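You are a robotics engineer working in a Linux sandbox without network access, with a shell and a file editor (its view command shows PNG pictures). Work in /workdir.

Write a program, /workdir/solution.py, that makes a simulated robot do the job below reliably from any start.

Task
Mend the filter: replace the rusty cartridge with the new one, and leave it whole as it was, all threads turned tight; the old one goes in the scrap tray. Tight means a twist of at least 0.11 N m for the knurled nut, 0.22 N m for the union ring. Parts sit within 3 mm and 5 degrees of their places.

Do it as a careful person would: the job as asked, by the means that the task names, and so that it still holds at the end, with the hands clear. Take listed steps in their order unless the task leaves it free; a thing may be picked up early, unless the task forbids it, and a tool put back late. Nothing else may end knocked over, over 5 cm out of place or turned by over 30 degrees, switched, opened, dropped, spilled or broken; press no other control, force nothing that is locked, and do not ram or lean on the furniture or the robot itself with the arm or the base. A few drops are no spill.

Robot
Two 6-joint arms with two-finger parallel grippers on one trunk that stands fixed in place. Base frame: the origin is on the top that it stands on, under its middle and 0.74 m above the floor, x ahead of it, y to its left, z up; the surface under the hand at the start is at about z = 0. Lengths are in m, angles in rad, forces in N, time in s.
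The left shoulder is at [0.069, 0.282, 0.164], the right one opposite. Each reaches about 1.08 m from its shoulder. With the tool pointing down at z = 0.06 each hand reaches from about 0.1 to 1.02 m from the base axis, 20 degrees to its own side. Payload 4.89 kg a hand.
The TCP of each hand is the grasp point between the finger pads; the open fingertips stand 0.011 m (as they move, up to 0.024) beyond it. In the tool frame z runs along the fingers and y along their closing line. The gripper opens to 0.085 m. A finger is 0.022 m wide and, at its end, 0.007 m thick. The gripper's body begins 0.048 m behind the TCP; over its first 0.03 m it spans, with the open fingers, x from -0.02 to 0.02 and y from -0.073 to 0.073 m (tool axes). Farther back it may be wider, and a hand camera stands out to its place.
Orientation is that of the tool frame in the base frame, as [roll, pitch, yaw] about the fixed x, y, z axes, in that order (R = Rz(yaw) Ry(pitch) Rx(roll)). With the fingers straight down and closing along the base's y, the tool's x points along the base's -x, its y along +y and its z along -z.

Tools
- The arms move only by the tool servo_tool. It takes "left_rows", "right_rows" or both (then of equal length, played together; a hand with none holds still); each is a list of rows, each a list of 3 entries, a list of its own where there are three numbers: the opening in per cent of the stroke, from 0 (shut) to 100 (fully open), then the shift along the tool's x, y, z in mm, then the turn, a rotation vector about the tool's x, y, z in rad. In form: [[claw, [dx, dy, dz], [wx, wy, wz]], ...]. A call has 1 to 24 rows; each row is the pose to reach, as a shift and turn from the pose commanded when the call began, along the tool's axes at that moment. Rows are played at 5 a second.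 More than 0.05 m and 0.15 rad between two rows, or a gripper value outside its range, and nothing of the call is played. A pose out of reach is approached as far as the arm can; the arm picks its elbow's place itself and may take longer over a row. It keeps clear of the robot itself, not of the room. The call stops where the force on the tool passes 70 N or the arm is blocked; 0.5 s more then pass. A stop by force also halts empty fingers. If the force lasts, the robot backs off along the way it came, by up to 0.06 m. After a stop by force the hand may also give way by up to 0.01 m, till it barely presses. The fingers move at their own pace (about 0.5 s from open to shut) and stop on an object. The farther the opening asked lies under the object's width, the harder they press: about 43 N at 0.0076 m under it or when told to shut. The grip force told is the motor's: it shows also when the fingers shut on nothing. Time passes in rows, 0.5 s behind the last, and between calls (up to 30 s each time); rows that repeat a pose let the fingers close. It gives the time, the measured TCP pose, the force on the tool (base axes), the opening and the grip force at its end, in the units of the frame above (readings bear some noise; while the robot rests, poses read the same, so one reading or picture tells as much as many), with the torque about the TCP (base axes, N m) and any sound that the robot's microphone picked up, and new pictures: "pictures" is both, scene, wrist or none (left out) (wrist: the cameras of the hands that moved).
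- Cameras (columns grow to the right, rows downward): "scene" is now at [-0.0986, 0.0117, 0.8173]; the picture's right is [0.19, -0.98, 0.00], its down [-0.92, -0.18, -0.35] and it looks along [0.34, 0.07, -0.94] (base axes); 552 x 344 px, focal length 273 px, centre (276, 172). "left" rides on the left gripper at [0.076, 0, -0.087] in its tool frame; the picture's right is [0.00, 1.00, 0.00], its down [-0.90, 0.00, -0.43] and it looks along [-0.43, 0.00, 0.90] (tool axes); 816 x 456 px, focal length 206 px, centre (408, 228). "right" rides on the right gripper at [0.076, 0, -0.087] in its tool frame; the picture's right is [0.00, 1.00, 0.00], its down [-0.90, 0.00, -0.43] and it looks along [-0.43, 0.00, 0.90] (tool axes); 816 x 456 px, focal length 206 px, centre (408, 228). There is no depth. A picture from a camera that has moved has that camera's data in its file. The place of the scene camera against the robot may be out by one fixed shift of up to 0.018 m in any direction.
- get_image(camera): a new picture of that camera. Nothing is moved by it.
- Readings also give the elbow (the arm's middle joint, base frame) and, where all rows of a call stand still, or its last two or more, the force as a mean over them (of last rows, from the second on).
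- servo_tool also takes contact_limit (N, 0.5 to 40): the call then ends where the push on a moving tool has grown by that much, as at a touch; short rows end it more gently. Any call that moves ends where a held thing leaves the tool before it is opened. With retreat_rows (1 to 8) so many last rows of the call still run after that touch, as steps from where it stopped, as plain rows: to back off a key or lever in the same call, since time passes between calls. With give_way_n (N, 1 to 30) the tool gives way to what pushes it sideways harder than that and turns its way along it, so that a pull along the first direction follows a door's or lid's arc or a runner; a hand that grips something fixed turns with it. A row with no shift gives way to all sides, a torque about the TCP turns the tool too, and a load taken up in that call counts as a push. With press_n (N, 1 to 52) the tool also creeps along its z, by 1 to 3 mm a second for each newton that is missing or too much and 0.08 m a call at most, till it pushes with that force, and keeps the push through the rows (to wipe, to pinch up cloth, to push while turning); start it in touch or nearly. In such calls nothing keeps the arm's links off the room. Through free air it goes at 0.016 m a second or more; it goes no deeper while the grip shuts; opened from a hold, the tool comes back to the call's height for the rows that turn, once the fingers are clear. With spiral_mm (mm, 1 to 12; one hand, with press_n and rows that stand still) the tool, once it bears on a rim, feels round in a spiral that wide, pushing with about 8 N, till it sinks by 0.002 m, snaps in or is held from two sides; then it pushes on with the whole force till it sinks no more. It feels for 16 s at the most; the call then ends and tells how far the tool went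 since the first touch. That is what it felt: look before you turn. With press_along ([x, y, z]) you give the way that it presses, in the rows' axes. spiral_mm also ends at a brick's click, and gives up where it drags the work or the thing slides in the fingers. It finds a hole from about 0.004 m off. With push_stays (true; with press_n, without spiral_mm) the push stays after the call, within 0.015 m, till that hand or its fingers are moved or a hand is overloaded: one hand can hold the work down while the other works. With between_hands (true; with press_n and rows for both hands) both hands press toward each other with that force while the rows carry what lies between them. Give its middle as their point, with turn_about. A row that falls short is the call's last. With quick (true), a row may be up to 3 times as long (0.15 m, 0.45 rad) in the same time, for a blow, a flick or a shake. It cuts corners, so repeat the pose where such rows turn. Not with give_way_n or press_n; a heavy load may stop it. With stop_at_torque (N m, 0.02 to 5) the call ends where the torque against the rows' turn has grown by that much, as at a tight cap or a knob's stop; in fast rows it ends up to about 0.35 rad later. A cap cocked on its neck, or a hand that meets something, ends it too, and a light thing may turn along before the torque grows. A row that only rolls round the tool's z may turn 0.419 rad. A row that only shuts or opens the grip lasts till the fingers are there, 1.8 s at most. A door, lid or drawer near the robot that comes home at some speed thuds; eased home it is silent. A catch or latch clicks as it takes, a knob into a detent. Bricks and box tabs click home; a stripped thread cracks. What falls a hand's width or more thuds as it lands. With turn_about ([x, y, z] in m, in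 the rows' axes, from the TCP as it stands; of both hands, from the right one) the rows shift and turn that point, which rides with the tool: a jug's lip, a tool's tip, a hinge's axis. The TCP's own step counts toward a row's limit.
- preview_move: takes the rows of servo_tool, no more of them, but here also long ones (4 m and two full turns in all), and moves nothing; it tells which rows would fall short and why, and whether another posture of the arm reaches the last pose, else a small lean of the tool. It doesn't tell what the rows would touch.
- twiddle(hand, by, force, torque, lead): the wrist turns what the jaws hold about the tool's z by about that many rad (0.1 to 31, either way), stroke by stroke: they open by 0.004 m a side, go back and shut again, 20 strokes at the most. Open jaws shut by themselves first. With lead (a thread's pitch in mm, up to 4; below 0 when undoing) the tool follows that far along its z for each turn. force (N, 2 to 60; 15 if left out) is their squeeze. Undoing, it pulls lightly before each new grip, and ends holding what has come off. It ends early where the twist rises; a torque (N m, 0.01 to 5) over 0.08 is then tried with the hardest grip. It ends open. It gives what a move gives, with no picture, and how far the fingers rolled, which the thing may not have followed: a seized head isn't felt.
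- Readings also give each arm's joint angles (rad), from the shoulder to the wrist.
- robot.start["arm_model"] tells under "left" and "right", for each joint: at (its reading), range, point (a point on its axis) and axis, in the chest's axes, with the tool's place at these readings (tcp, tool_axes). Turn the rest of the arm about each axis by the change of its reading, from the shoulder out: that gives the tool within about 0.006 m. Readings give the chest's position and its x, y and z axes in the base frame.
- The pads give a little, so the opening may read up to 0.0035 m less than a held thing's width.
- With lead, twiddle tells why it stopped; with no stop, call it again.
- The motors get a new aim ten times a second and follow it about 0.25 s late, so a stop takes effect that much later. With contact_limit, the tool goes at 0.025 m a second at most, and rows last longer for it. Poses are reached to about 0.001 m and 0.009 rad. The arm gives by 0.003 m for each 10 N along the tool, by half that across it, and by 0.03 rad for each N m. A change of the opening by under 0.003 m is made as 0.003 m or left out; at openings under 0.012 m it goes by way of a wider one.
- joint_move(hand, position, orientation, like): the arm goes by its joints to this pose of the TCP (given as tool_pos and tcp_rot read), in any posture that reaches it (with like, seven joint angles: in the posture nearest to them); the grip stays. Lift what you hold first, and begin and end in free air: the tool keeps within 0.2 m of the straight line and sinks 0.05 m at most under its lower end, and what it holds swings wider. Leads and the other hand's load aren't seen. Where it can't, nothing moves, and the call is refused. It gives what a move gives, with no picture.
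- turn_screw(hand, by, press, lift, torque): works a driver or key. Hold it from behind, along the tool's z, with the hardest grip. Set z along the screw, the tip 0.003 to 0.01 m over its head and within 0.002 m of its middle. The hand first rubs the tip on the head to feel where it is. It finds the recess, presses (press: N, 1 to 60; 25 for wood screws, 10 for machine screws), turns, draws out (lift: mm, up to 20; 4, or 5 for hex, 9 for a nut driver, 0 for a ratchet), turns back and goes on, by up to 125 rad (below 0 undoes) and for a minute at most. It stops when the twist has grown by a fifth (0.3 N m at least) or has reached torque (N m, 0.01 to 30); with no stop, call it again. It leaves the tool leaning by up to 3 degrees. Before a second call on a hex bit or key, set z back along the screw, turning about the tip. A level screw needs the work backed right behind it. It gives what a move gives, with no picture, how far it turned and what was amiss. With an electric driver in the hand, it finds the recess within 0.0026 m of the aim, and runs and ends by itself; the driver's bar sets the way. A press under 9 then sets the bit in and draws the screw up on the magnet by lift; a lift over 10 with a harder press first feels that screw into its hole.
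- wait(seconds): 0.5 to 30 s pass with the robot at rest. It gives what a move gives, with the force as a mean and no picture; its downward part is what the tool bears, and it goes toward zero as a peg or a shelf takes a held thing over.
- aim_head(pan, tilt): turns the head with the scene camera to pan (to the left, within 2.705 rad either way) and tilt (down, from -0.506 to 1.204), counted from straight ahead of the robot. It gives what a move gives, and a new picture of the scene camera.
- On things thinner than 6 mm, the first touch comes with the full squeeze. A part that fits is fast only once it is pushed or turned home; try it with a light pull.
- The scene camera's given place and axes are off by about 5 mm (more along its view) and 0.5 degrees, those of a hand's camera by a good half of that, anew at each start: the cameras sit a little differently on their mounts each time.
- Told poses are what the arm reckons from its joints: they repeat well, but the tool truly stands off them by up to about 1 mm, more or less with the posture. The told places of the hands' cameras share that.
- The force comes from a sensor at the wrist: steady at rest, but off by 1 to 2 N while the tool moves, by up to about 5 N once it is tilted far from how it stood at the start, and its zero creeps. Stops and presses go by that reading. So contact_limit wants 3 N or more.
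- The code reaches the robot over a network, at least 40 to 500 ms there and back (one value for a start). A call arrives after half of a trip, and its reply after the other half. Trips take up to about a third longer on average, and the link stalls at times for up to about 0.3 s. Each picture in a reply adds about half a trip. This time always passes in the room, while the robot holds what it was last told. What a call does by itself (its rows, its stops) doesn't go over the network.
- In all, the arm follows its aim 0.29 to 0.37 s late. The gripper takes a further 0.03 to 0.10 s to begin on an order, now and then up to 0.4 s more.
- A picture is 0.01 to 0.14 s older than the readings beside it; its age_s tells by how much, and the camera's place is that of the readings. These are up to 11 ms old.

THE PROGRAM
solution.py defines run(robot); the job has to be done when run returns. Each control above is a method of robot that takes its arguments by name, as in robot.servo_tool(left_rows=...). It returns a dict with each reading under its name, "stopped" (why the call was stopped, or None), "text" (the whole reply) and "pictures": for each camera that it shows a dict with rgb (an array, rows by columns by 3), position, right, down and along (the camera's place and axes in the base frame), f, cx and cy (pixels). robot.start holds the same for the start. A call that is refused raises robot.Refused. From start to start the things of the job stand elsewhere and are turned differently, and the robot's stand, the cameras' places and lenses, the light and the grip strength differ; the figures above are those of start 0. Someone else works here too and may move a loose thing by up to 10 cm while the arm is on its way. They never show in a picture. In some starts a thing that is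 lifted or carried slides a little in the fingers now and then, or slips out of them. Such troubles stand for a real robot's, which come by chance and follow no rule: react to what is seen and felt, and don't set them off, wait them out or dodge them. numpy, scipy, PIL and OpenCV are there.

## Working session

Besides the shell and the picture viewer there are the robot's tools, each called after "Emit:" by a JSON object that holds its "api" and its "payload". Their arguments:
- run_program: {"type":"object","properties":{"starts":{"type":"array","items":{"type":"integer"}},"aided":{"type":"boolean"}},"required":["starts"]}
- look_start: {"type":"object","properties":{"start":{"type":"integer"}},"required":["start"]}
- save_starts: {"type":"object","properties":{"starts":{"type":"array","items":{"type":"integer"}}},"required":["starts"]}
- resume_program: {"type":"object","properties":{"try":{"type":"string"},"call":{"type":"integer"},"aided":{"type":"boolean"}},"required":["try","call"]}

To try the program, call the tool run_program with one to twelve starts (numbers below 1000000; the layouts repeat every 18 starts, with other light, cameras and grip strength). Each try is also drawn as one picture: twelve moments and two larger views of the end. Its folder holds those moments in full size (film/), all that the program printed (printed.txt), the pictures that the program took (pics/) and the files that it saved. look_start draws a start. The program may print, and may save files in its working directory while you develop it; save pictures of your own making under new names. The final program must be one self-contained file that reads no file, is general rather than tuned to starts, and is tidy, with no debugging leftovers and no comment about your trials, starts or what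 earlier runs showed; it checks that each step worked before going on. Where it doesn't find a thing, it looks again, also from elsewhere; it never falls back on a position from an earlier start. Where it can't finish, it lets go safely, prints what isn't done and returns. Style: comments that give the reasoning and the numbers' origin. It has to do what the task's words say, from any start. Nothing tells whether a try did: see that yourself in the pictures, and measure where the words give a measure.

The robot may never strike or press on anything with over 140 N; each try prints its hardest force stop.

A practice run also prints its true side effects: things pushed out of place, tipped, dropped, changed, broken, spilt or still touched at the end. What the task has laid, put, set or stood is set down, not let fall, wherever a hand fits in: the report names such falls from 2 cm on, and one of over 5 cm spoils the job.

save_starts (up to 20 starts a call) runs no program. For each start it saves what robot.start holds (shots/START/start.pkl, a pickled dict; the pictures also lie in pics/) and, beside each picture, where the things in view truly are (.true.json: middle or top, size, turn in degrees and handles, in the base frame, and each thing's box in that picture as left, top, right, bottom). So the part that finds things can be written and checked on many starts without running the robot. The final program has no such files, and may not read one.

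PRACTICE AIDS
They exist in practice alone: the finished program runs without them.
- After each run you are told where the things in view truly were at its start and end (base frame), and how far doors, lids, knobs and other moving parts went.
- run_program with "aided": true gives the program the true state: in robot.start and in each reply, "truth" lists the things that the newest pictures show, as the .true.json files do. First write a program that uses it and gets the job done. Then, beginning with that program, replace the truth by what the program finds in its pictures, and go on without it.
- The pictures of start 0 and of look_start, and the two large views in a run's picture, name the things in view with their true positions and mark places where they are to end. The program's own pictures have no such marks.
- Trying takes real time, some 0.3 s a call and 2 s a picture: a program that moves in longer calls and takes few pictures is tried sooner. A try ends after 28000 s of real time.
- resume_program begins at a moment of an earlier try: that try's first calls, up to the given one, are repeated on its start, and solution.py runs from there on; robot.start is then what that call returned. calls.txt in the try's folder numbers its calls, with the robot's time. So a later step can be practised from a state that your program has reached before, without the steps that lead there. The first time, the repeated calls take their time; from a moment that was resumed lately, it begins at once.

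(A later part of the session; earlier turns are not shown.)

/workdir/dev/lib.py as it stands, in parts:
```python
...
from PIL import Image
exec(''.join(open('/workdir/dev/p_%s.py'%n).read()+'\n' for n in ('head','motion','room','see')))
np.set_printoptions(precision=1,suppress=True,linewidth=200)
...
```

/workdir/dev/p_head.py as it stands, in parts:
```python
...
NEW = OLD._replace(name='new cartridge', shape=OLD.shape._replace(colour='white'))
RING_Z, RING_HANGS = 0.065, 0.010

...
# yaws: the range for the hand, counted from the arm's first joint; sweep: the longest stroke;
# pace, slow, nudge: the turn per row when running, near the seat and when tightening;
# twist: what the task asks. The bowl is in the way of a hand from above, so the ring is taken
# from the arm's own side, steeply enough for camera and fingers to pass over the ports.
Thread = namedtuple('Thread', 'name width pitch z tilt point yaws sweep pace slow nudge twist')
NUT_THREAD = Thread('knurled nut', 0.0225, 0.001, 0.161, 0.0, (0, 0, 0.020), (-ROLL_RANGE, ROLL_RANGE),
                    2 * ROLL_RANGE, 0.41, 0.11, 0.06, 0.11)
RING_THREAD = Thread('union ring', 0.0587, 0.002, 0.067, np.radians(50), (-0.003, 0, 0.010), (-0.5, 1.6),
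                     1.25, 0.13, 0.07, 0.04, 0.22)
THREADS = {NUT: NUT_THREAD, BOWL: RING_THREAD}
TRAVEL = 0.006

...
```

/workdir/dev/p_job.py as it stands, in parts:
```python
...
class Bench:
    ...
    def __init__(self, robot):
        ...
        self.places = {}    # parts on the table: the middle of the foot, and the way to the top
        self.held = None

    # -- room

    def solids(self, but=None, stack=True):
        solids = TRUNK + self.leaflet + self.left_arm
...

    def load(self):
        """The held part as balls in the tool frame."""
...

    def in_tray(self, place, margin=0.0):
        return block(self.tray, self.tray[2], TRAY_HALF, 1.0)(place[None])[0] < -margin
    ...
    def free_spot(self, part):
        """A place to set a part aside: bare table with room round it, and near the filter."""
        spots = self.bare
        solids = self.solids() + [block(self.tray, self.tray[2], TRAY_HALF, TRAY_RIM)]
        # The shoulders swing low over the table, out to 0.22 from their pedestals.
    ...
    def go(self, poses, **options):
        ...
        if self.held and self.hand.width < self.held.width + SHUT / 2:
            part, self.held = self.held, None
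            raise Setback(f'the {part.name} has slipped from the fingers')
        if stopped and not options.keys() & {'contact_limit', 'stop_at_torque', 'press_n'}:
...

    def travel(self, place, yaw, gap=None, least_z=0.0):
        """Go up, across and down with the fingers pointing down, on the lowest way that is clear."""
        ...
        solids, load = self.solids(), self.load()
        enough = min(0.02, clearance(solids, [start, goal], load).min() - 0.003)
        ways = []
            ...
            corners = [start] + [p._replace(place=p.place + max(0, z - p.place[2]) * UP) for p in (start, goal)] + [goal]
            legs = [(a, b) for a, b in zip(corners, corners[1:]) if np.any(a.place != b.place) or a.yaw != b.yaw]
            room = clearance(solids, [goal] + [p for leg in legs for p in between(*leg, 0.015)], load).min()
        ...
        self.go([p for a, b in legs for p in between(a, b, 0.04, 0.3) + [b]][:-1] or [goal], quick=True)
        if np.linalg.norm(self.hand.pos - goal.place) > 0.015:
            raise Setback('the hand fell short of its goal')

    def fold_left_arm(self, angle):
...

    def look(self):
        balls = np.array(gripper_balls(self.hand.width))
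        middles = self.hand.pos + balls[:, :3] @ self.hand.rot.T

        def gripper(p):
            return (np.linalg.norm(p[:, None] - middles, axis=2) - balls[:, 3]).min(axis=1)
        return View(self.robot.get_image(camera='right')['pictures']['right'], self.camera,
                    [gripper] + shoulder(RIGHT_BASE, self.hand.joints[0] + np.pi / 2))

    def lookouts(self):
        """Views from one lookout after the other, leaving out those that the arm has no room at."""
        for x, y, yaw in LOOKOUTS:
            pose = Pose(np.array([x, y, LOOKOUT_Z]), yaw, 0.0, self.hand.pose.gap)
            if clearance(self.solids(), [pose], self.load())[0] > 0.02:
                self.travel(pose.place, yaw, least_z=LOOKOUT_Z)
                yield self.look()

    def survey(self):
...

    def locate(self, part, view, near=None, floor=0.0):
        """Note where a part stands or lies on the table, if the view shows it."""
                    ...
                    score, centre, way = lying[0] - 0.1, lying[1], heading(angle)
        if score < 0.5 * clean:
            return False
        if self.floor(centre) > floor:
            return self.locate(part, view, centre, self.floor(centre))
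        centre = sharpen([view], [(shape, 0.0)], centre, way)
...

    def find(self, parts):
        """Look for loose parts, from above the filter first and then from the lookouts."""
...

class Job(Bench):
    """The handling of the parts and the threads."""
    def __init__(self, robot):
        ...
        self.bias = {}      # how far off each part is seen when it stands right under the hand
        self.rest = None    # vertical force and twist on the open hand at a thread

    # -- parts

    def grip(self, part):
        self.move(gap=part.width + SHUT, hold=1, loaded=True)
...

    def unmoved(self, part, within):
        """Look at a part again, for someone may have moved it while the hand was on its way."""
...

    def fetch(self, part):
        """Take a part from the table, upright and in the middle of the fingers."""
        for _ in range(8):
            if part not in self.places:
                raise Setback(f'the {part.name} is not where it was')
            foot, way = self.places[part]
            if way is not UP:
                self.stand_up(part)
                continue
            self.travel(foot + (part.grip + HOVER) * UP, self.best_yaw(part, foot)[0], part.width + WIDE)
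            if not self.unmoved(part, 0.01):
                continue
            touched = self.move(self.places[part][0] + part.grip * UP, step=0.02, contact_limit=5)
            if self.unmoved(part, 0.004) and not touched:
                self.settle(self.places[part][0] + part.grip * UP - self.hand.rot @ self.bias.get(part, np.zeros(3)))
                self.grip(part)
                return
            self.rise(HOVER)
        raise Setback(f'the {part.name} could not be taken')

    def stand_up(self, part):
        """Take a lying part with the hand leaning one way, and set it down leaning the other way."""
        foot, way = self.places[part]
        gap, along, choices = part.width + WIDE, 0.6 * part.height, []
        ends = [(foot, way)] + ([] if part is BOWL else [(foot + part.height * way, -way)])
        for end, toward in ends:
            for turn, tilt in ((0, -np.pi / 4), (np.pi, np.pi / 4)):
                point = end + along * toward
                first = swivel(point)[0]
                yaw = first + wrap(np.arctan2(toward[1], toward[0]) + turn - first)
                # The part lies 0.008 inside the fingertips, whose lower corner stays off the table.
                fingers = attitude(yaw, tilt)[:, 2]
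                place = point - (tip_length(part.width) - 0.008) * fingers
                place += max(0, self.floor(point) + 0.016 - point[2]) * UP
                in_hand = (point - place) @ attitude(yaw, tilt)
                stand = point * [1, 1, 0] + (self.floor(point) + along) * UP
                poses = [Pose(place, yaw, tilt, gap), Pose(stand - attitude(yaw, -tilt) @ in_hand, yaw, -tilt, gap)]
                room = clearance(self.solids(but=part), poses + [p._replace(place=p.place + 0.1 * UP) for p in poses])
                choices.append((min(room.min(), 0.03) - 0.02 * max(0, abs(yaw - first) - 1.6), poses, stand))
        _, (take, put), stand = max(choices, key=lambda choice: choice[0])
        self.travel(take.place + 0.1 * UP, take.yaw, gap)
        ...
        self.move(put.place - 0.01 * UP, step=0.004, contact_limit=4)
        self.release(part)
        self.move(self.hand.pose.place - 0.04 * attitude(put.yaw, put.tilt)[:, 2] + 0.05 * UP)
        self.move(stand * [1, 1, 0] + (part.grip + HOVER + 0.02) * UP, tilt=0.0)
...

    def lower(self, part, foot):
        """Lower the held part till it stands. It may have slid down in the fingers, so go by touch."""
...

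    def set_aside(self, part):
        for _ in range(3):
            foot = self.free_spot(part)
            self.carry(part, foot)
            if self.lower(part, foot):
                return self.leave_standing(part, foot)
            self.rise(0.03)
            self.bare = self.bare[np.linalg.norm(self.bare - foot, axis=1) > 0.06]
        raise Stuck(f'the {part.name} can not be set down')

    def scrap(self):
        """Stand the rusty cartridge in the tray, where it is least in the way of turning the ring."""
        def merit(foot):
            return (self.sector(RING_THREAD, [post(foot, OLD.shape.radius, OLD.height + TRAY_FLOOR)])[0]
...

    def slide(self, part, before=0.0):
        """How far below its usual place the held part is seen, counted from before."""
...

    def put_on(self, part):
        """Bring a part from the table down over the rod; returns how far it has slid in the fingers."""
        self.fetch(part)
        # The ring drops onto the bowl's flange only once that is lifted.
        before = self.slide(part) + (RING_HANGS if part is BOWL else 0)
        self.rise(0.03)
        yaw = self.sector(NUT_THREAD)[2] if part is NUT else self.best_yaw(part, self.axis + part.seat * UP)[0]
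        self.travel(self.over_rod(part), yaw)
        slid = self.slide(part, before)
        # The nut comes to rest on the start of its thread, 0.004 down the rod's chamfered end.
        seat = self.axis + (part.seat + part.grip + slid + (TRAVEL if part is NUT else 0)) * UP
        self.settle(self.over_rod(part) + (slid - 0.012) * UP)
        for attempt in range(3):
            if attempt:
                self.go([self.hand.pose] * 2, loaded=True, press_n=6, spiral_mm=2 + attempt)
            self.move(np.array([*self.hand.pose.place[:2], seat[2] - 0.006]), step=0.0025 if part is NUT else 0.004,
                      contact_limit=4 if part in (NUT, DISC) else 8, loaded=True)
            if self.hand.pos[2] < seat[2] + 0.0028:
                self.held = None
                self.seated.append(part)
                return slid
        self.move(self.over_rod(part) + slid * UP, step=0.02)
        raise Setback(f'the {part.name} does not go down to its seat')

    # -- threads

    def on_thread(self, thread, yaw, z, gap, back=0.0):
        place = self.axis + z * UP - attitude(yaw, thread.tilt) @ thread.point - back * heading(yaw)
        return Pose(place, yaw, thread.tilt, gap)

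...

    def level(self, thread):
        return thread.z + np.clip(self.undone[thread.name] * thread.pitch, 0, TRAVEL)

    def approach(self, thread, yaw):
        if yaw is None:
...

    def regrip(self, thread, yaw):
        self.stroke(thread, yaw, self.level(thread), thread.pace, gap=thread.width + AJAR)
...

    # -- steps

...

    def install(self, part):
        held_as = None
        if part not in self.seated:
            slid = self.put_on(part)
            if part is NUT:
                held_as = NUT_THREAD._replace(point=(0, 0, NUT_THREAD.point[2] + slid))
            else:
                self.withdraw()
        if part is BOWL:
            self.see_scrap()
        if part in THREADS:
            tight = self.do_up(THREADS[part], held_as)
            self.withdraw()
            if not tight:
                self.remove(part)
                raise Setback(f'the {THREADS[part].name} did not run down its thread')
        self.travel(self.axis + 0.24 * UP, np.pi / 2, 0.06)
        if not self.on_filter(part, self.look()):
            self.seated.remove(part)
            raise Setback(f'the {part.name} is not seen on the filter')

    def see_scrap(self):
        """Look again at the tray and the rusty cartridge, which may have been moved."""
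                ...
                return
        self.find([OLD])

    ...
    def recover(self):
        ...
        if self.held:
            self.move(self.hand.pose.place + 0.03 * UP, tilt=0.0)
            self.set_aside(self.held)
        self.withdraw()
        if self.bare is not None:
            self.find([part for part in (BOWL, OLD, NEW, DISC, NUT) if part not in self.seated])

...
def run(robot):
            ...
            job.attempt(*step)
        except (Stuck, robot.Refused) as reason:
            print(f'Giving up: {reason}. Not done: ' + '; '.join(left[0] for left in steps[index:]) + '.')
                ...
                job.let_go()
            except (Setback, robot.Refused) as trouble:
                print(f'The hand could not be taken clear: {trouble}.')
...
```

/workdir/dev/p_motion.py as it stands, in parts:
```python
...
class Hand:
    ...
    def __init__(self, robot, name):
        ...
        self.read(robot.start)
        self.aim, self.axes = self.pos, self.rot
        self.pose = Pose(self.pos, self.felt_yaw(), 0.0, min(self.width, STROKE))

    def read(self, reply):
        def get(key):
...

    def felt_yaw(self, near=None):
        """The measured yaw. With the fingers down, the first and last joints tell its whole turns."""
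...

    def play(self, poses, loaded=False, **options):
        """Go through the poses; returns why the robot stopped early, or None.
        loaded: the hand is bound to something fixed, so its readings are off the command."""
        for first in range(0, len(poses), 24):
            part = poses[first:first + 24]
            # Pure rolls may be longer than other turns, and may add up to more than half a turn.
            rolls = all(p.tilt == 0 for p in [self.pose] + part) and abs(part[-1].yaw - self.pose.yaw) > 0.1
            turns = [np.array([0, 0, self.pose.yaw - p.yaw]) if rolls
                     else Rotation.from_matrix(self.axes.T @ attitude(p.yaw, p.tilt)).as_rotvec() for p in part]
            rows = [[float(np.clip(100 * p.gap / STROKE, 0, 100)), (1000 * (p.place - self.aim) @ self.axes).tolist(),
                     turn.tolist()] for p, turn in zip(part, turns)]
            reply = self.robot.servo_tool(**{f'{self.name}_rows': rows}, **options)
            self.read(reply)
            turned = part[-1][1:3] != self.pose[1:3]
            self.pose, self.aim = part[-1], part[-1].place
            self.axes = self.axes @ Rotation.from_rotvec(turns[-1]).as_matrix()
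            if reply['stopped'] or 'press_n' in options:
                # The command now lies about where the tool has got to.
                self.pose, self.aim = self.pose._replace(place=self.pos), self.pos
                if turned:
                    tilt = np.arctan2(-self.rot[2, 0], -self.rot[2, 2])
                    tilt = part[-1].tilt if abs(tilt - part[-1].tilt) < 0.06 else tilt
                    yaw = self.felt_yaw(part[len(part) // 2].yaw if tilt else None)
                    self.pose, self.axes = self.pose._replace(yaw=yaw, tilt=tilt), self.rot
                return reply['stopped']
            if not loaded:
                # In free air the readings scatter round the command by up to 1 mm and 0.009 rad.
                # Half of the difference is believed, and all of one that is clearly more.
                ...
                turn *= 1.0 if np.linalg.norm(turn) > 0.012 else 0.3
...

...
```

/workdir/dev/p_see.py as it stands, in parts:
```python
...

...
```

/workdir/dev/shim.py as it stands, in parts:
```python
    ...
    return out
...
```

```bash
cd /workdir && cp -r dev /tmp/dev_bak1 && python dev/rep.py 015_start0 223 224 | grep -i "stopped=" ; python - <<'E'
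def sub(path, old, new):
    s=open(path).read(); assert s.count(old)==1,(path,old,s.count(old)); open(path,'w').write(s.replace(old,new))
def cut(path, a, b, new):
    s=open(path).read(); i=s.index(a); j=s.index(b,i); open(path,'w').write(s[:i]+new+s[j:])
M,R,S,J,H=['/workdir/dev/p_%s.py'%n for n in ('motion','room','see','job','head')]

cut(M,"    def play(self","    def twist(self",'''    def play(self, poses, loaded=False, **options):
        """Go through the poses; returns why the robot stopped early, or None.
        loaded: the hand is bound to something fixed, so its readings are off the command."""
        for first in range(0, len(poses), 24):
            part = poses[first:first + 24]
            # Pure rolls may be longer than other turns, and may add up to more than half a turn.
            rolls = all(p.tilt == 0 for p in [self.pose] + part) and abs(part[-1].yaw - self.pose.yaw) > 0.1
            turns = [np.array([0, 0, self.pose.yaw - p.yaw]) if rolls
                     else Rotation.from_matrix(self.axes.T @ attitude(p.yaw, p.tilt)).as_rotvec() for p in part]
            rows = [[float(np.clip(100 * p.gap / STROKE, 0, 100)), (1000 * (p.place - self.aim) @ self.axes).tolist(),
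                     turn.tolist()] for p, turn in zip(part, turns)]
            try:
                reply = self.robot.servo_tool(**{f'{self.name}_rows': rows}, **options)
            except self.robot.Refused as refusal:
                self.take_bearings(self.pose.yaw, self.pose.tilt)
                raise Setback(f'a move was refused ({refusal})')
            self.read(reply)
            self.pose, self.aim = part[-1], part[-1].place
            self.axes = self.axes @ Rotation.from_rotvec(turns[-1]).as_matrix()
            shift, turn = self.pos - self.aim, Rotation.from_matrix(self.axes.T @ self.rot).as_rotvec()
            # In free air the readings scatter round the command by up to 1 mm and 0.009 rad.
            shifted, turned = np.linalg.norm(shift) > 0.002, np.linalg.norm(turn) > 0.012
            short = not loaded and (np.linalg.norm(shift) > 0.008 or np.linalg.norm(turn) > 0.06)
            if reply['stopped'] or short or 'press_n' in options:
                # The command now lies about where the tool has got to.
                self.pose, self.aim = self.pose._replace(place=self.pos), self.pos
                if turned:
                    self.take_bearings(part[len(part) // 2].yaw, part[-1].tilt)
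                return reply['stopped'] or ('out of reach' if short else None)
            if not loaded:
                # Part of a small difference is believed, and all of one that is more than scatter.
                self.aim = self.aim + shift * (1.0 if shifted else 0.5)
                self.axes = self.axes @ Rotation.from_rotvec(turn * (1.0 if turned else 0.3)).as_matrix()
        return None

''')
cut(M,"        self.aim, self.axes = self.pos, self.rot\n","    def read(self",'''        self.pose = Pose(self.pos, 0.0, 0.0, min(self.width, STROKE))
        self.take_bearings(0.0, 0.0)

''')
cut(M,"    def felt_yaw(self","    def play(self",'''    def take_bearings(self, yaw, tilt):
        """Start afresh from the readings, given the yaw and the tilt that the hand roughly has."""
        felt = np.arctan2(-self.rot[2, 0], -self.rot[2, 2])
        tilt = tilt if abs(felt - tilt) < 0.06 else felt
        if tilt == 0:
            # With the fingers down, the first and last joints tell the yaw's whole turns.
            yaw = (self.joints[0] - self.joints[6]) * (1 if self.name == 'right' else -1)
        yaw += wrap(np.arctan2(-self.rot[0, 1], self.rot[1, 1]) - yaw)
        self.pose, self.aim, self.axes = Pose(self.pos, yaw, tilt, self.pose.gap), self.pos, self.rot

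''')
sub(R,'''        # The elbow folds no further than brings the wrist within 0.15 m of the shoulder.
        fold = np.linalg.norm(links[2] - [*RIGHT_BASE, SHOULDER_Z] - WRIST_ASIDE * inward) - 0.15
        own.append(min(fold, np.hypot''','''        # The elbow's range keeps the forearm's end between 0.15 and 0.81 from the shoulder.
        span = np.linalg.norm(links[2] - [*RIGHT_BASE, SHOULDER_Z] - WRIST_ASIDE * inward)
        own.append(min(span - 0.15, 0.81 - span, np.hypot''')
sub(S,'''            return np.concatenate(off + [0.05 * x[:count] / 0.001] + [x[count:] / unit[count:len(x)] / 4] * 16)
''','''            # Edges are good to half a pixel; arcsinh keeps the stray ones from pulling hard.
            return np.r_[0.5 * np.arcsinh(np.concatenate(off) / 0.5), 50 * x[:count], x[count:] / unit[count:len(x)]]
''')
sub(S,"least_squares(misses, first, loss='cauchy', f_scale=0.5).x","least_squares(misses, first).x")

cut(H,"# pace, slow, nudge:","THREADS = ",'''# pace, slow, nudge: the turn per row when running, near the seat and when tightening;
# twist: what the task asks; firm: what is aimed at, well over that and well under what makes
# the fingers slip (0.3 on the nut, 1 on the ring). The bowl is in the way of a hand from above,
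# so the ring is taken from the side, steeply enough for camera and fingers to pass over the ports.
Thread = namedtuple('Thread', 'name width pitch z tilt point yaws sweep pace slow nudge twist firm')
NUT_THREAD = Thread('knurled nut', 0.0225, 0.001, 0.161, 0.0, (0, 0, 0.020), (-ROLL_RANGE, ROLL_RANGE),
                    2 * ROLL_RANGE, 0.41, 0.15, 0.06, 0.11, 0.18)
RING_THREAD = Thread('union ring', 0.0587, 0.002, 0.067, np.radians(50), (-0.003, 0, 0.010), (-0.5, 1.6),
                     1.25, 0.13, 0.05, 0.04, 0.22, 0.45)
''')

# ---- Bench
sub(J,"        self.held = None\n\n    # -- room","        self.held, self.load = None, []    # the part in the hand, and it as balls in the tool frame\n\n    # -- room")
cut(J,"    def load(self):","    def in_tray(self","")
sub(J,'''        spots = self.bare
''','''        # Within 0.7 of its pedestal the arm reaches at any height that it needs.
        spots = self.bare[np.linalg.norm(self.bare[:, :2] - RIGHT_BASE, axis=1) < 0.7]
''')
sub(J,'''            part, self.held = self.held, None
''','''            part, self.held, self.load = self.held, None, []
''')
cut(J,"    def travel(self","        enough = ",'''    def travel(self, place, yaw, gap=None, tilt=0.0, least_z=0.0):
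        """Go up, across and down, on the lowest way that is clear."""
        gap = self.hand.pose.gap if gap is None else gap
        start, goal = self.hand.pose._replace(gap=gap), Pose(np.array(place, float), yaw, tilt, gap)
        solids, load = self.solids() + [lambda p: p[:, 2]], self.load
''')
sub(J,"if np.any(a.place != b.place) or a.yaw != b.yaw]","if np.any(a.place != b.place) or a[1:] != b[1:]]")
sub(J,'''        if np.linalg.norm(self.hand.pos - goal.place) > 0.015:
            raise Setback('the hand fell short of its goal')
''','')
cut(J,"    def look(self):","    def lookouts(self",'''    def look(self):
        """Take a picture. Parts that it shows to have been moved are noted at their new places."""
        balls = np.array(gripper_balls(self.hand.width) + self.load)
        middles = self.hand.pos + balls[:, :3] @ self.hand.rot.T

        def gripper(p):
            return (np.linalg.norm(p[:, None] - middles, axis=2) - balls[:, 3]).min(axis=1)
        view = View(self.robot.get_image(camera='right')['pictures']['right'], self.camera,
                    [gripper] + shoulder(RIGHT_BASE, self.hand.joints[0] + np.pi / 2))
        for part, (foot, way) in list(self.places.items()):
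            middle = foot + way * part.shape.height / 2
            if (view.sees(middle, self.solids(but=part))
                    and view.match(part.shape, grid(middle, [0.008, 0.008, 0], [0.002] * 3), way).max() < 0.15):
                self.locate(part, view, foot, least=0.8)
        return view

''')
sub(J,"[pose], self.load())[0]","[pose], self.load)[0]")
sub(J,"def locate(self, part, view, near=None, floor=0.0):","def locate(self, part, view, near=None, floor=0.0, least=0.5):")
sub(J,"        if score < 0.5 * clean:","        if score < least * clean:")
sub(J,"return self.locate(part, view, centre, self.floor(centre))","return self.locate(part, view, centre, self.floor(centre), least)")
cut(J,"    def find(self, parts):","class Job(Bench)",'''    def take_stock(self):
        """Look for all that is loose, from above the filter first and then from the lookouts."""
        self.travel(self.axis + 0.24 * UP, np.pi / 2, 0.06, least_z=0.24)
        view = self.look()
        # The topmost part may have dropped off the filter, and one in the hand onto it.
        doubted = [part for part in self.seated[-1:] if not self.on_filter(part, view)]
        self.seated += [part for part in PARTS if part not in [*self.seated, *self.places] and self.on_filter(part, view)]
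        wanted, views = [part for part in PARTS if part not in self.seated] + doubted, self.lookouts()
        while view:
            wanted = [part for part in wanted if not self.locate(part, view)]
            view = wanted and next(views, None)
        self.seated = [part for part in self.seated if part not in self.places]
        for part in wanted:
            if part not in [*self.seated, *self.places]:
                raise Stuck(f'the {part.name} is nowhere to be seen')


''')
sub(H,"RING_Z, RING_HANGS","PARTS = (BOWL, OLD, NEW, DISC, NUT)\nRING_Z, RING_HANGS")

# ---- Job
sub(J,"        self.rest = None    # vertical force and twist on the open hand at a thread\n","")
cut(J,"    def grip(self, part):","    def unmoved(self",'''    def shut(self, thing):
        self.move(gap=thing.width + SHUT, hold=1, loaded=True)
        if abs(self.hand.width - thing.width) > 0.004:
            raise Setback(f'the fingers did not close on the {thing.name}')

    def grip(self, part):
        self.shut(part)
        foot, way = self.places.pop(part, (self.axis + part.seat * UP, UP))
        foot, way, radius = (foot - self.hand.pos) @ self.hand.rot, way @ self.hand.rot, part.shape.radius
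        rim = [np.cos(a) * np.cross(way, [0, 1, 0]) + [0, np.sin(a), 0] for a in np.arange(6) * np.pi / 3]
        levels = np.linspace(0.4 * radius - (RING_HANGS if part is BOWL else 0), part.height, 5)
        self.held, self.load = part, [(*(foot + s * way + 0.7 * radius * out), 0.4 * radius) for s in levels for out in rim]

    def release(self):
        part, self.held, self.load = self.held, None, []
        self.move(gap=part.width + WIDE, hold=1)

''')
cut(J,"    def fetch(self, part):","    def lower(self",'''    def fetch(self, part):
        """Take a part from the table, upright and in the middle of the fingers."""
        blocked = False
        for _ in range(8):
            if part not in self.places:
                raise Setback(f'the {part.name} is not where it was')
            foot, way = self.places[part]
            yaw, room = self.best_yaw(part, foot)
            if way is not UP or room < 0 or blocked:
                self.stand_clear(part)
                blocked = False
                continue
            self.travel(foot + (part.grip + HOVER) * UP, yaw, part.width + WIDE)
            if not self.unmoved(part, 0.01):
                continue
            touched = self.move(self.places[part][0] + part.grip * UP, step=0.02, contact_limit=5)
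            if self.unmoved(part, 0.004):
                if not touched:
                    self.settle(self.places[part][0] + part.grip * UP - self.hand.rot @ self.bias.get(part, np.zeros(3)))
                    return self.grip(part)
                blocked = True
            self.rise(HOVER)
        raise Setback(f'the {part.name} could not be taken')

    def leaning_grip(self, part, spot):
        """The roomiest pair of poses to take a part with a leaning hand and to stand it on a spot.
        A part that lies is turned upright by leaning 45 degrees one way and then the other."""
        foot, way = self.places[part]
        gap, along, tip = part.width + WIDE, 0.6 * part.height, tip_length(part.width)
        if way is UP:
            grips = [(foot + along * UP, yaw, tilt, tilt) for yaw in np.arange(24) * TURN / 24 for tilt in (-0.35, 0.35)]
        else:
            ends = [(foot, way)] + ([] if part is BOWL else [(foot + part.height * way, -way)])
            grips = [(end + along * toward, np.arctan2(toward[1], toward[0]) + turn, tilt, -tilt)
                     for end, toward in ends for turn, tilt in ((0, -np.pi / 4), (np.pi, np.pi / 4))]
        choices = []
        for point, yaw, take, put in grips:
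            first = (swivel(point)[0] + swivel(spot)[0]) / 2
            yaw = first + wrap(yaw - first)
            # The part goes 0.008 inside the fingertips, whose lower corner stays 0.002 off the table.
            place = point - (tip - 0.008) * attitude(yaw, take)[:, 2]
            place[2] = max(place[2], self.floor(point) + 0.002 + tip * np.cos(take) + 0.011 * abs(np.sin(take)))
            in_hand = (point - place) @ attitude(yaw, take)
            poses = [Pose(place, yaw, take, gap), Pose(spot + along * UP - attitude(yaw, put) @ in_hand, yaw, put, gap)]
            room = clearance(self.solids(but=part), [p._replace(place=p.place + z * UP) for p in poses for z in (0, 0.05, 0.1)])
            choices.append((min(room.min(), 0.03) - 0.02 * max(0, abs(yaw - first) - 1.6), poses))
        return max(choices, key=lambda choice: choice[0])[1]

    def stand_clear(self, part):
        """Move a part that lies, or stands where the upright hand has no room, to a free spot."""
        foot, spot = self.places[part][0], self.free_spot(part)
        take = self.leaning_grip(part, spot)[0]
        self.travel(np.array([*take.place[:2], 0.22]), take.yaw, take.gap)
        self.locate(part, self.look(), foot)
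        take, put = self.leaning_grip(part, spot)
        self.travel(np.array([*take.place[:2], 0.22]), take.yaw)
        self.travel(take.place + 0.06 * UP, take.yaw, tilt=take.tilt)
        self.move(take.place, step=0.01, contact_limit=5)
        self.grip(part)
        self.rise(0.04)
        self.travel(put.place + 0.04 * UP, put.yaw, tilt=put.tilt)
        self.move(put.place - 0.012 * UP, step=0.004, contact_limit=4)
        self.release()
        self.withdraw()
        self.locate(part, self.look(), spot)

''')
sub(J,'''        self.release(part)
        view = self.look()''','''        self.release()
        view = self.look()''')
cut(J,"    def set_aside(self","    def scrap(self",'''    def set_aside(self, part):
        for _ in range(4):
            foot = self.free_spot(part)
            self.carry(part, foot)
            self.look()
            if min(solid((foot + 0.004 * UP)[None])[0] for solid in self.solids()) > part.shape.radius + 0.015:
                if self.lower(part, foot):
                    return self.leave_standing(part, foot)
                self.rise(0.03)
                self.bare = self.bare[np.linalg.norm(self.bare - foot, axis=1) > 0.06]
        raise Stuck(f'the {part.name} can not be set down')

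''')
cut(J,"        self.grip(part)\n        if self.move(self.hand.pose.place + 0.016","    def slide(self",'''        self.grip(part)
        self.draw_off(part)

    def draw_off(self, part):
        """Lift the held part off the filter, gently at first in case a thread still has it."""
        if self.move(self.hand.pose.place + 0.016 * UP, step=0.004, contact_limit=12, loaded=True):
            self.release()
            raise Setback(f'the {part.name} is still fast')
        self.seated.remove(part)
        self.move(np.array([*self.axis[:2], max(self.over_rod(part)[2], self.hand.pos[2])]), step=0.02)

''')
cut(J,"    def put_on(self","    # -- threads",'''    def put_on(self, part):
        """Bring a part from the table down over the rod to its seat, and let go of it there."""
        self.fetch(part)
        # The ring drops onto the bowl's flange only once that is lifted.
        before = self.slide(part) + (RING_HANGS if part is BOWL else 0)
        self.rise(0.03)
        yaw = self.sector(NUT_THREAD)[2] if part is NUT else self.best_yaw(part, self.axis + part.seat * UP)[0]
        self.travel(self.over_rod(part), yaw)
        slid = max(0.0, self.slide(part, before))
        # The nut comes to rest on the start of its thread, only 0.004 down the rod's chamfered end.
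        # The other parts, if they catch at all, do so farther from their seats.
        seat = part.seat + part.grip + slid + (TRAVEL if part is NUT else 0)
        near = 0.0028 if part is NUT else 0.005
        self.settle(self.over_rod(part) + (slid - 0.012) * UP)
        for attempt in range(3):
            if attempt:
                self.go([self.hand.pose] * 2, loaded=True, press_n=6, spiral_mm=2 + attempt)
            self.move(np.array([*self.hand.pose.place[:2], seat - 0.008]), step=0.0025 if part is NUT else 0.004,
                      contact_limit=4 if part in (NUT, DISC) else 8, loaded=True)
            if self.hand.pos[2] < seat + near:
                break
        self.seated.append(part)
        if self.hand.pos[2] >= seat + near or part is NUT and not self.start_nut(slid):
            self.draw_off(part)
            raise Setback(f'the {part.name} does not go onto its seat')
        self.release()
        self.withdraw()

''')
cut(J,"    def level(self","    def approach(self",'''    def level(self, thread, more=0.0):
        """The height at which a thread is gripped, now or after so many more turns of undoing."""
        return thread.z + np.clip((self.undone[thread.name] + more) * thread.pitch, 0, TRAVEL)

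''')
cut(J,"    def regrip(self","    # -- steps",'''    def swing_back(self, thread, yaw):
        self.stroke(thread, yaw, self.level(thread), thread.pace, gap=thread.width + AJAR)

    def turn(self, thread, yaw, pace, push=0.0, **options):
        """A stroke with the fingers shut, following the pitch, or leading it by a push."""
        start = self.hand.pose.yaw
        stopped = self.stroke(thread, yaw, self.level(thread, (yaw - start) / TURN) - push, pace, **options)
        self.undone[thread.name] += (self.hand.pose.yaw - start) / TURN
        return stopped

    def is_fast(self):
        """A light pull of 0.004, which the arm's give makes 13 N: what is loose follows it."""
        place, before = self.hand.pose.place, self.hand.pos[2]
        self.move(np.array([*place[:2], before + 0.004]), hold=1, loaded=True)
        fast = self.hand.pos[2] - before < 0.0018
        self.move(place, loaded=True)
        return fast

    def undo(self, thread):
        """Turn anticlockwise till the thread lets go; ends with the fingers shut on it."""
        _, low, high = self.sector(thread)
        self.approach(thread, low)
        full = TRAVEL / thread.pitch
        while self.undone[thread.name] < full + 3:
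            self.shut(thread)
            self.turn(thread, high, thread.pace)
            if self.undone[thread.name] > full and not self.is_fast():
                self.undone[thread.name] = full
                return
            self.swing_back(thread, low)
        self.undone[thread.name] = full - 1
        raise Setback(f'the {thread.name} does not come free')

    def start_nut(self, slid):
        """Loose on the rod's end the nut could fall, so it is turned on before the fingers open."""
        thread = NUT_THREAD._replace(point=(0, 0, NUT_THREAD.point[2] + slid))
        self.turn(thread, self.sector(thread)[1], thread.pace, push=0.001, stop_at_torque=thread.firm)
        if self.is_fast():
            return True
        self.undone[thread.name] = TRAVEL / thread.pitch
        return False

    def torque_up(self, thread):
        """Tighten in small steps from a fresh grip; returns whether the twist was reached.
        The readings chatter, so one alone counts for nothing. The sensor's zero shifts with the
        hand's attitude, so it is read with open fingers both before and after."""
        self.move(hold=1)
        zero, twists = self.hand.twist(self.axis), []
        self.shut(thread)
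        while len(twists) < 12 and sum(twist - zero > thread.firm for twist in twists) < 2:
            self.turn(thread, self.hand.pose.yaw - thread.nudge, thread.nudge)
            twists.append(self.hand.twist(self.axis))
        self.move(gap=thread.width + AJAR, hold=2)
        return sorted(twists[-4:])[-2] - self.hand.twist(self.axis) > 1.4 * thread.twist

    def do_up(self, thread):
        """Turn clockwise till tight; returns whether that came where the thread should end."""
        _, low, high = self.sector(thread)
        name, full, misses = thread.name, TRAVEL / thread.pitch, 0
        taken = self.undone[name] < full - 0.5
        self.approach(thread, high)
        while self.undone[name] > -3 and misses < 3:
            self.shut(thread)
            # A stop takes effect 0.3 s late, so the seat is neared in slow strokes. They are also
            # kept short, for over a whole one the sensor's zero shifts by as much as the twist.
            running = self.undone[name] - (high - low) / TURN > 0.2
            pace, end = (thread.pace, low) if running else (thread.slow, max(low, high - 14 * thread.slow))
            stopped = self.turn(thread, end, pace, push=0.0 if taken else 0.001,
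                                stop_at_torque=thread.firm * (1.4 if running else 0.8))
            if not taken and self.undone[name] < full - 0.3:
                taken = self.is_fast()
                if not taken:
                    self.undone[name], misses = full, misses + 1
            self.swing_back(thread, high)
            if stopped:
                if self.torque_up(thread):
                    # Tight while still more than 0.002 short of its seat means cross-threaded.
                    return self.undone[name] * thread.pitch < 0.002
                self.swing_back(thread, high)
        return False

''')
cut(J,"    def install(self","    def see_scrap(self",'''    def install(self, part):
        if part not in self.seated:
            self.put_on(part)
        self.check_on_filter(part)
        if part in THREADS:
            if part is BOWL:
                self.see_scrap()
            tight = self.do_up(THREADS[part])
            self.withdraw()
            if not tight:
                self.remove(part)
                raise Setback(f'the {THREADS[part].name} did not run down its thread')

    def check_on_filter(self, part):
        """Look for a part on the filter, from a second side if need be."""
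        for yaw in (np.pi / 2, 0.0):
            self.travel(self.axis + 0.24 * UP, yaw, 0.06)
            if self.on_filter(part, self.look()):
                return
        raise Setback(f'the {part.name} is not seen on the filter')

''')
sub(J,"        self.find([OLD])","        self.take_stock()")
sub(J,"            self.find([part for part in (BOWL, OLD, NEW, DISC, NUT) if part not in self.seated])","            self.take_stock()")
sub(J,'''        self.held = None
        self.withdraw()


def run''','''        self.held, self.load = None, []
        self.withdraw()


def run''')
sub(J,"except (Stuck, robot.Refused) as reason","except Stuck as reason")
sub(J,"except (Setback, robot.Refused) as trouble","except Setback as trouble")
sub(J,'''            self.move(self.hand.pose.place + 0.03 * UP, tilt=0.0)
            self.set_aside(self.held)''','''            if self.held in self.seated:
                self.release()
            else:
                self.rise(0.03)
                self.set_aside(self.held)''')
sh='/workdir/dev/shim.py'
sub(sh,"'survey', 'find')","'survey', 'take_stock')")
sub(sh,"'stand_up', ","'stand_clear', 'draw_off', 'start_nut', 'check_on_filter', ")
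cut(sh,"_stroke = Job.stroke","_run, _print",'''_turn = Job.turn
def _turn2(self, thread, *a, **k):
    out = _turn(self, thread, *a, **k)
    _log(f'    undone {self.undone[thread.name]:.2f} twist {self.hand.twist(self.axis):.3f}')
    return out
Job.turn = _turn2
_tq = Job.torque_up
def _tq2(self, thread):
    out = _tq(self, thread); _log(f'    zero after {self.hand.twist(self.axis):.3f}'); return out
Job.torque_up = _tq2
_onf = Bench.on_filter
def _onf2(self, part, view):
    m = view.match; sc = []
    view.match = lambda *a: (sc.append(m(*a)), sc[-1])[1]
    out = _onf(self, part, view); del view.match; _log(f'    score {sc[0].max():.2f}'); return out
Bench.on_filter = _onf2
''')
E
dev/build.sh shim && python dev/replay_survey.py 18 | cut -c1-150; grep -n "Traceback" -A12 /tmp/log.txt | head -30
```

```text
stopped= stopped in row 9 (right hand): the force on the tool changed by as much as was asked; the commanded pose now lies on the row's line, as far along as the tool got
stopped= stopped in row 2 (right hand): it sank and bears again, or is held from two sides; the commanded pose is now the measured one
1377 solution.py
#19 Setback: the fingers did not close on the union ring.
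#30 Setback: the fingers did not close on the union ring.
#41 Setback: the fingers did not close on the union ring.
#52 Setback: the fingers did not close on the union ring.
#63 Setback: the fingers did not close on the union ring.
#74 Setback: the fingers did not close on the union ring.
#74 Giving up: too many setbacks. Not done: take off the bowl; take off the knurled nut; take off the end disc; take off the rusty cartridge; fit the 
end #78 t=110
```

```bash
cd /workdir && for s in 18 19 20 21 22 23 24 25 26 27 28 29; do python dev/replay_survey.py $s >/dev/null; grep -m1 "= axis" /tmp/log.txt | sed 's/^ *//'; done; cat > dev/plan.py <<'E'
import sys,os,json,numpy as np
sys.path[:0]=['/workdir','/workdir/dev']; os.chdir('/tmp')
import solution as S
from mock import Mock
def setup(st):
    m=Mock(st); m.r['stopped']=None
    T={t['name']:t for t in m.start['truth']}
    j=S.Job(m); j.axis=np.array([*T['rusty cartridge']['centre'][:2],0]); j.ports=-np.pi/2
    tr=T['scrap tray']; j.tray=np.array([*(tr.get('top') or tr['centre'])[:2],np.radians(tr['yaw'])])
    L=T['leaflet']; f=np.radians(L['yaw']-90); c=np.array(L['centre'][:2])+0.0965*np.array([np.cos(f),np.sin(f)]); j.leaflet=[S.easel(*c,f)]
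    j.places[S.NEW]=(np.array([*T['new cartridge']['centre'][:2],0]),S.UP)
    sp=S.grid([*S.TABLE_MIDDLE,0],[*S.TABLE_REACH,0],[.02,.02,1]); j.bare=sp[(sp[:,0]<.5)&(sp[:,0]>.05)&(abs(sp[:,1])<.4)]
    j.make_room(); return j,m
if __name__=='__main__':
  for st in range(18):
    try: j,m=setup(st)
    except KeyError as e: print(st,'no',e); continue
    sec=j.sector(S.RING_THREAD); o=f'{st} axis {j.axis[:2]} ring {sec[1]:.2f}-{sec[2]:.2f}'
    for p in (S.BOWL,S.NUT,S.DISC):
        j.seated.remove(p); f=j.free_spot(p); j.places[p]=(f,S.UP); o+=f' {p.name[-4:]} {np.round(f[:2],2)}'
    j.seated.clear(); o+=' rooms '+' '.join(f'{1000*j.best_yaw(p,j.places[p][0])[1]:.0f}' for p in j.places)
    print(o)
E
python dev/plan.py
```

```text
= axis [190.8 149.8 0.0] mount [-2.7 0.0 0.7 -3.4 -3.1 -0.9] err [0.8 -0.2]
= axis [190.7 150.1 0.0] mount [-1.1 -0.9 -2.7 -1.2 -1.7 -0.6] err [0.7 0.1]
= axis [190.6 149.2 0.0] mount [0.7 -1.4 0.9 -2.9 -2.6 -1.5] err [0.6 -0.8]
= axis [189.7 150.1 0.0] mount [0.3 0.1 -1.0 -2.2 -0.1 -0.1] err [-0.3 0.1]
= axis [189.6 99.3 0.0] mount [-1.1 -3.4 -7.9 0.9 -0.8 -0.1] err [-0.4 -0.7]
= axis [191.2 49.7 0.0] mount [-1.0 -0.4 0.3 -1.9 -2.0 -0.7] err [1.2 -0.3]
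= axis [189.7 150.1 0.0] mount [-1.0 -0.1 -3.0 -0.3 3.8 2.1] err [-0.3 0.1]
= axis [89.4 150.7 0.0] mount [0.3 0.8 -1.8 -1.7 -2.4 -1.3] err [-0.6 0.7]
= axis [189.5 149.0 0.0] mount [4.6 0.8 -3.8 -1.2 0.3 -0.9] err [-0.5 -1.0]
= axis [189.2 150.1 0.0] mount [2.9 -1.8 -2.0 -2.7 1.2 -0.1] err [-0.8 0.1]
= axis [190.4 149.6 0.0] mount [-0.6 1.0 -2.1 -4.2 -0.1 0.1] err [0.4 -0.4]
= axis [190.1 50.8 0.0] mount [3.6 1.2 -2.6 -5.1 2.2 0.2] err [0.1 0.8]
0 axis [0.19 0.15] ring 1.32-2.54 bowl [ 0.39 -0.16]  nut [0.15 0.02] disc [0.09 0.14] rooms 63 81 28 21
1 axis [0.19 0.15] ring 1.55-2.72 bowl [0.31 0.2 ]  nut [ 0.15 -0.12] disc [ 0.33 -0.12] rooms 28 60 44 73
2 axis [0.19 0.15] ring 1.37-2.60 bowl [0.29 0.  ]  nut [0.31 0.12] disc [0.09 0.14] rooms 44 92 27 21
3 axis [0.19 0.15] ring 0.97-2.19 bowl [0.17 0.  ]  nut [ 0.39 -0.06] disc [0.09 0.14] rooms 28 29 32 21
4 axis [0.19 0.1 ] ring 0.92-1.86 bowl [ 0.33 -0.16]  nut [0.09 0.14] disc [ 0.47 -0.14] rooms 27 99 21 42
5 axis [0.19 0.05] ring 1.40-2.62 bowl [ 0.31 -0.08]  nut [ 0.19 -0.1 ] disc [0.31 0.06] rooms 27 95 25 27
6 axis [0.19 0.15] ring 2.07-2.72 bowl [0.31 0.  ]  nut [0.31 0.1 ] disc [ 0.35 -0.12] rooms 25 51 25 54
7 axis [0.09 0.15] ring 1.77-2.71 bowl [0.21 0.14]  nut [ 0.27 -0.18] disc [ 0.39 -0.2 ] rooms 21 47 64 57
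8 axis [0.19 0.15] ring 0.97-2.19 bowl [0.27 0.  ]  nut [0.17 0.02] disc [ 0.37 -0.08] rooms 29 82 22 41
9 axis [0.19 0.15] ring 0.97-1.72 bowl [0.25 0.  ]  nut [ 0.37 -0.06] disc [0.15 0.02] rooms 26 81 42 23
10 axis [0.19 0.15] ring 1.72-2.72 bowl [ 0.19 -0.02]  nut [ 0.37 -0.08] disc [0.27 0.04] rooms 27 49 56 27
11 axis [0.19 0.05] ring 1.34-2.57 bowl [ 0.25 -0.1 ]  nut [ 0.15 -0.08] disc [0.23 0.18] rooms 32 82 21 31
12 axis [0.19 0.15] ring 1.08-2.31 bowl [ 0.35 -0.14]  nut [0.29 0.24] disc [0.17 0.02] rooms 18 75 30 29
13 axis [0.19 0.1 ] ring 1.04-2.27 bowl [0.29 0.22]  nut [ 0.15 -0.04] disc [0.09 0.14] rooms 54 35 32 21
14 axis [0.19 0.15] ring 1.14-2.37 bowl [0.17 0.  ]  nut [ 0.39 -0.04] disc [0.09 0.14] rooms 27 29 25 21
15 axis [0.19 0.15] ring 1.49-2.72 bowl [ 0.27 -0.16]  nut [0.29 0.24] disc [0.29 0.14] rooms 19 113 31 29
16 axis [0.14 0.15] ring 1.57-2.80 bowl [ 0.31 -0.06]  nut [0.27 0.06] disc [0.25 0.16] rooms 4 96 28 30
17 axis [0.19 0.1 ] ring 0.92-1.57 bowl [0.29 0.22]  nut [0.09 0.14] disc [ 0.15 -0.02] rooms 29 35 21 24
```

```bash
cd /workdir && cat > dev/mkinject.py <<'E'
import json,sys
# mkinject.py "{layout: (part, nth carry, fraction)}" -> dev/inject.py : drops a part on purpose, to test the recovery
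tab={}
for st in range(18):
    T={t['name']:t for t in json.load(open(f'/workdir/shots/{st}/pics/000_scene.true.json'))['things']}
    tab[st]=T['new cartridge']['centre'][:2]
open('/workdir/dev/inject.py','w').write(f'''
_TAB, _PLAN = {tab}, {sys.argv[1]}
_play, _cnt = Hand.play, {{}}
_go = Bench.go
def _go2(self, poses, **options):
    if 'layout' not in _ST:
        c = [t for t in self.robot.start['truth'] if t['name'] == 'new cartridge'][0]['centre'][:2]
        _ST['layout'] = min(_TAB, key=lambda k: np.hypot(_TAB[k][0] - c[0], _TAB[k][1] - c[1]))
    if self.held and options.get('quick') and len(poses) > 3:
        _cnt[self.held.name] = _cnt.get(self.held.name, 0) + 1
        for name, nth, frac in _PLAN.get(_ST['layout'], []):
            if name in self.held.name and nth == _cnt[self.held.name]:
                k = int(frac * len(poses)); _log('INJECT drop at row', k, _f(poses[k].place)); _print('inject', name)
                poses = [p._replace(gap=self.held.width + 0.02) if k <= i <= k + 1 else p for i, p in enumerate(poses[:k + 2])]
                poses += [poses[-1]] * 3 + [poses[-1]._replace(gap=self.held.width - 0.01)] * 2
    return _go(self, poses, **options)
Bench.go = _go2
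''')
E
python dev/mkinject.py "{0:[('bowl',1,0.5)],1:[('rusty',1,0.3)],2:[('new',1,0.55)],3:[('disc',2,0.55)],5:[('nut',1,0.35)],8:[('bowl',2,0.45)]}" && dev/build.sh shim inject
```

```text
1394 solution.py
```

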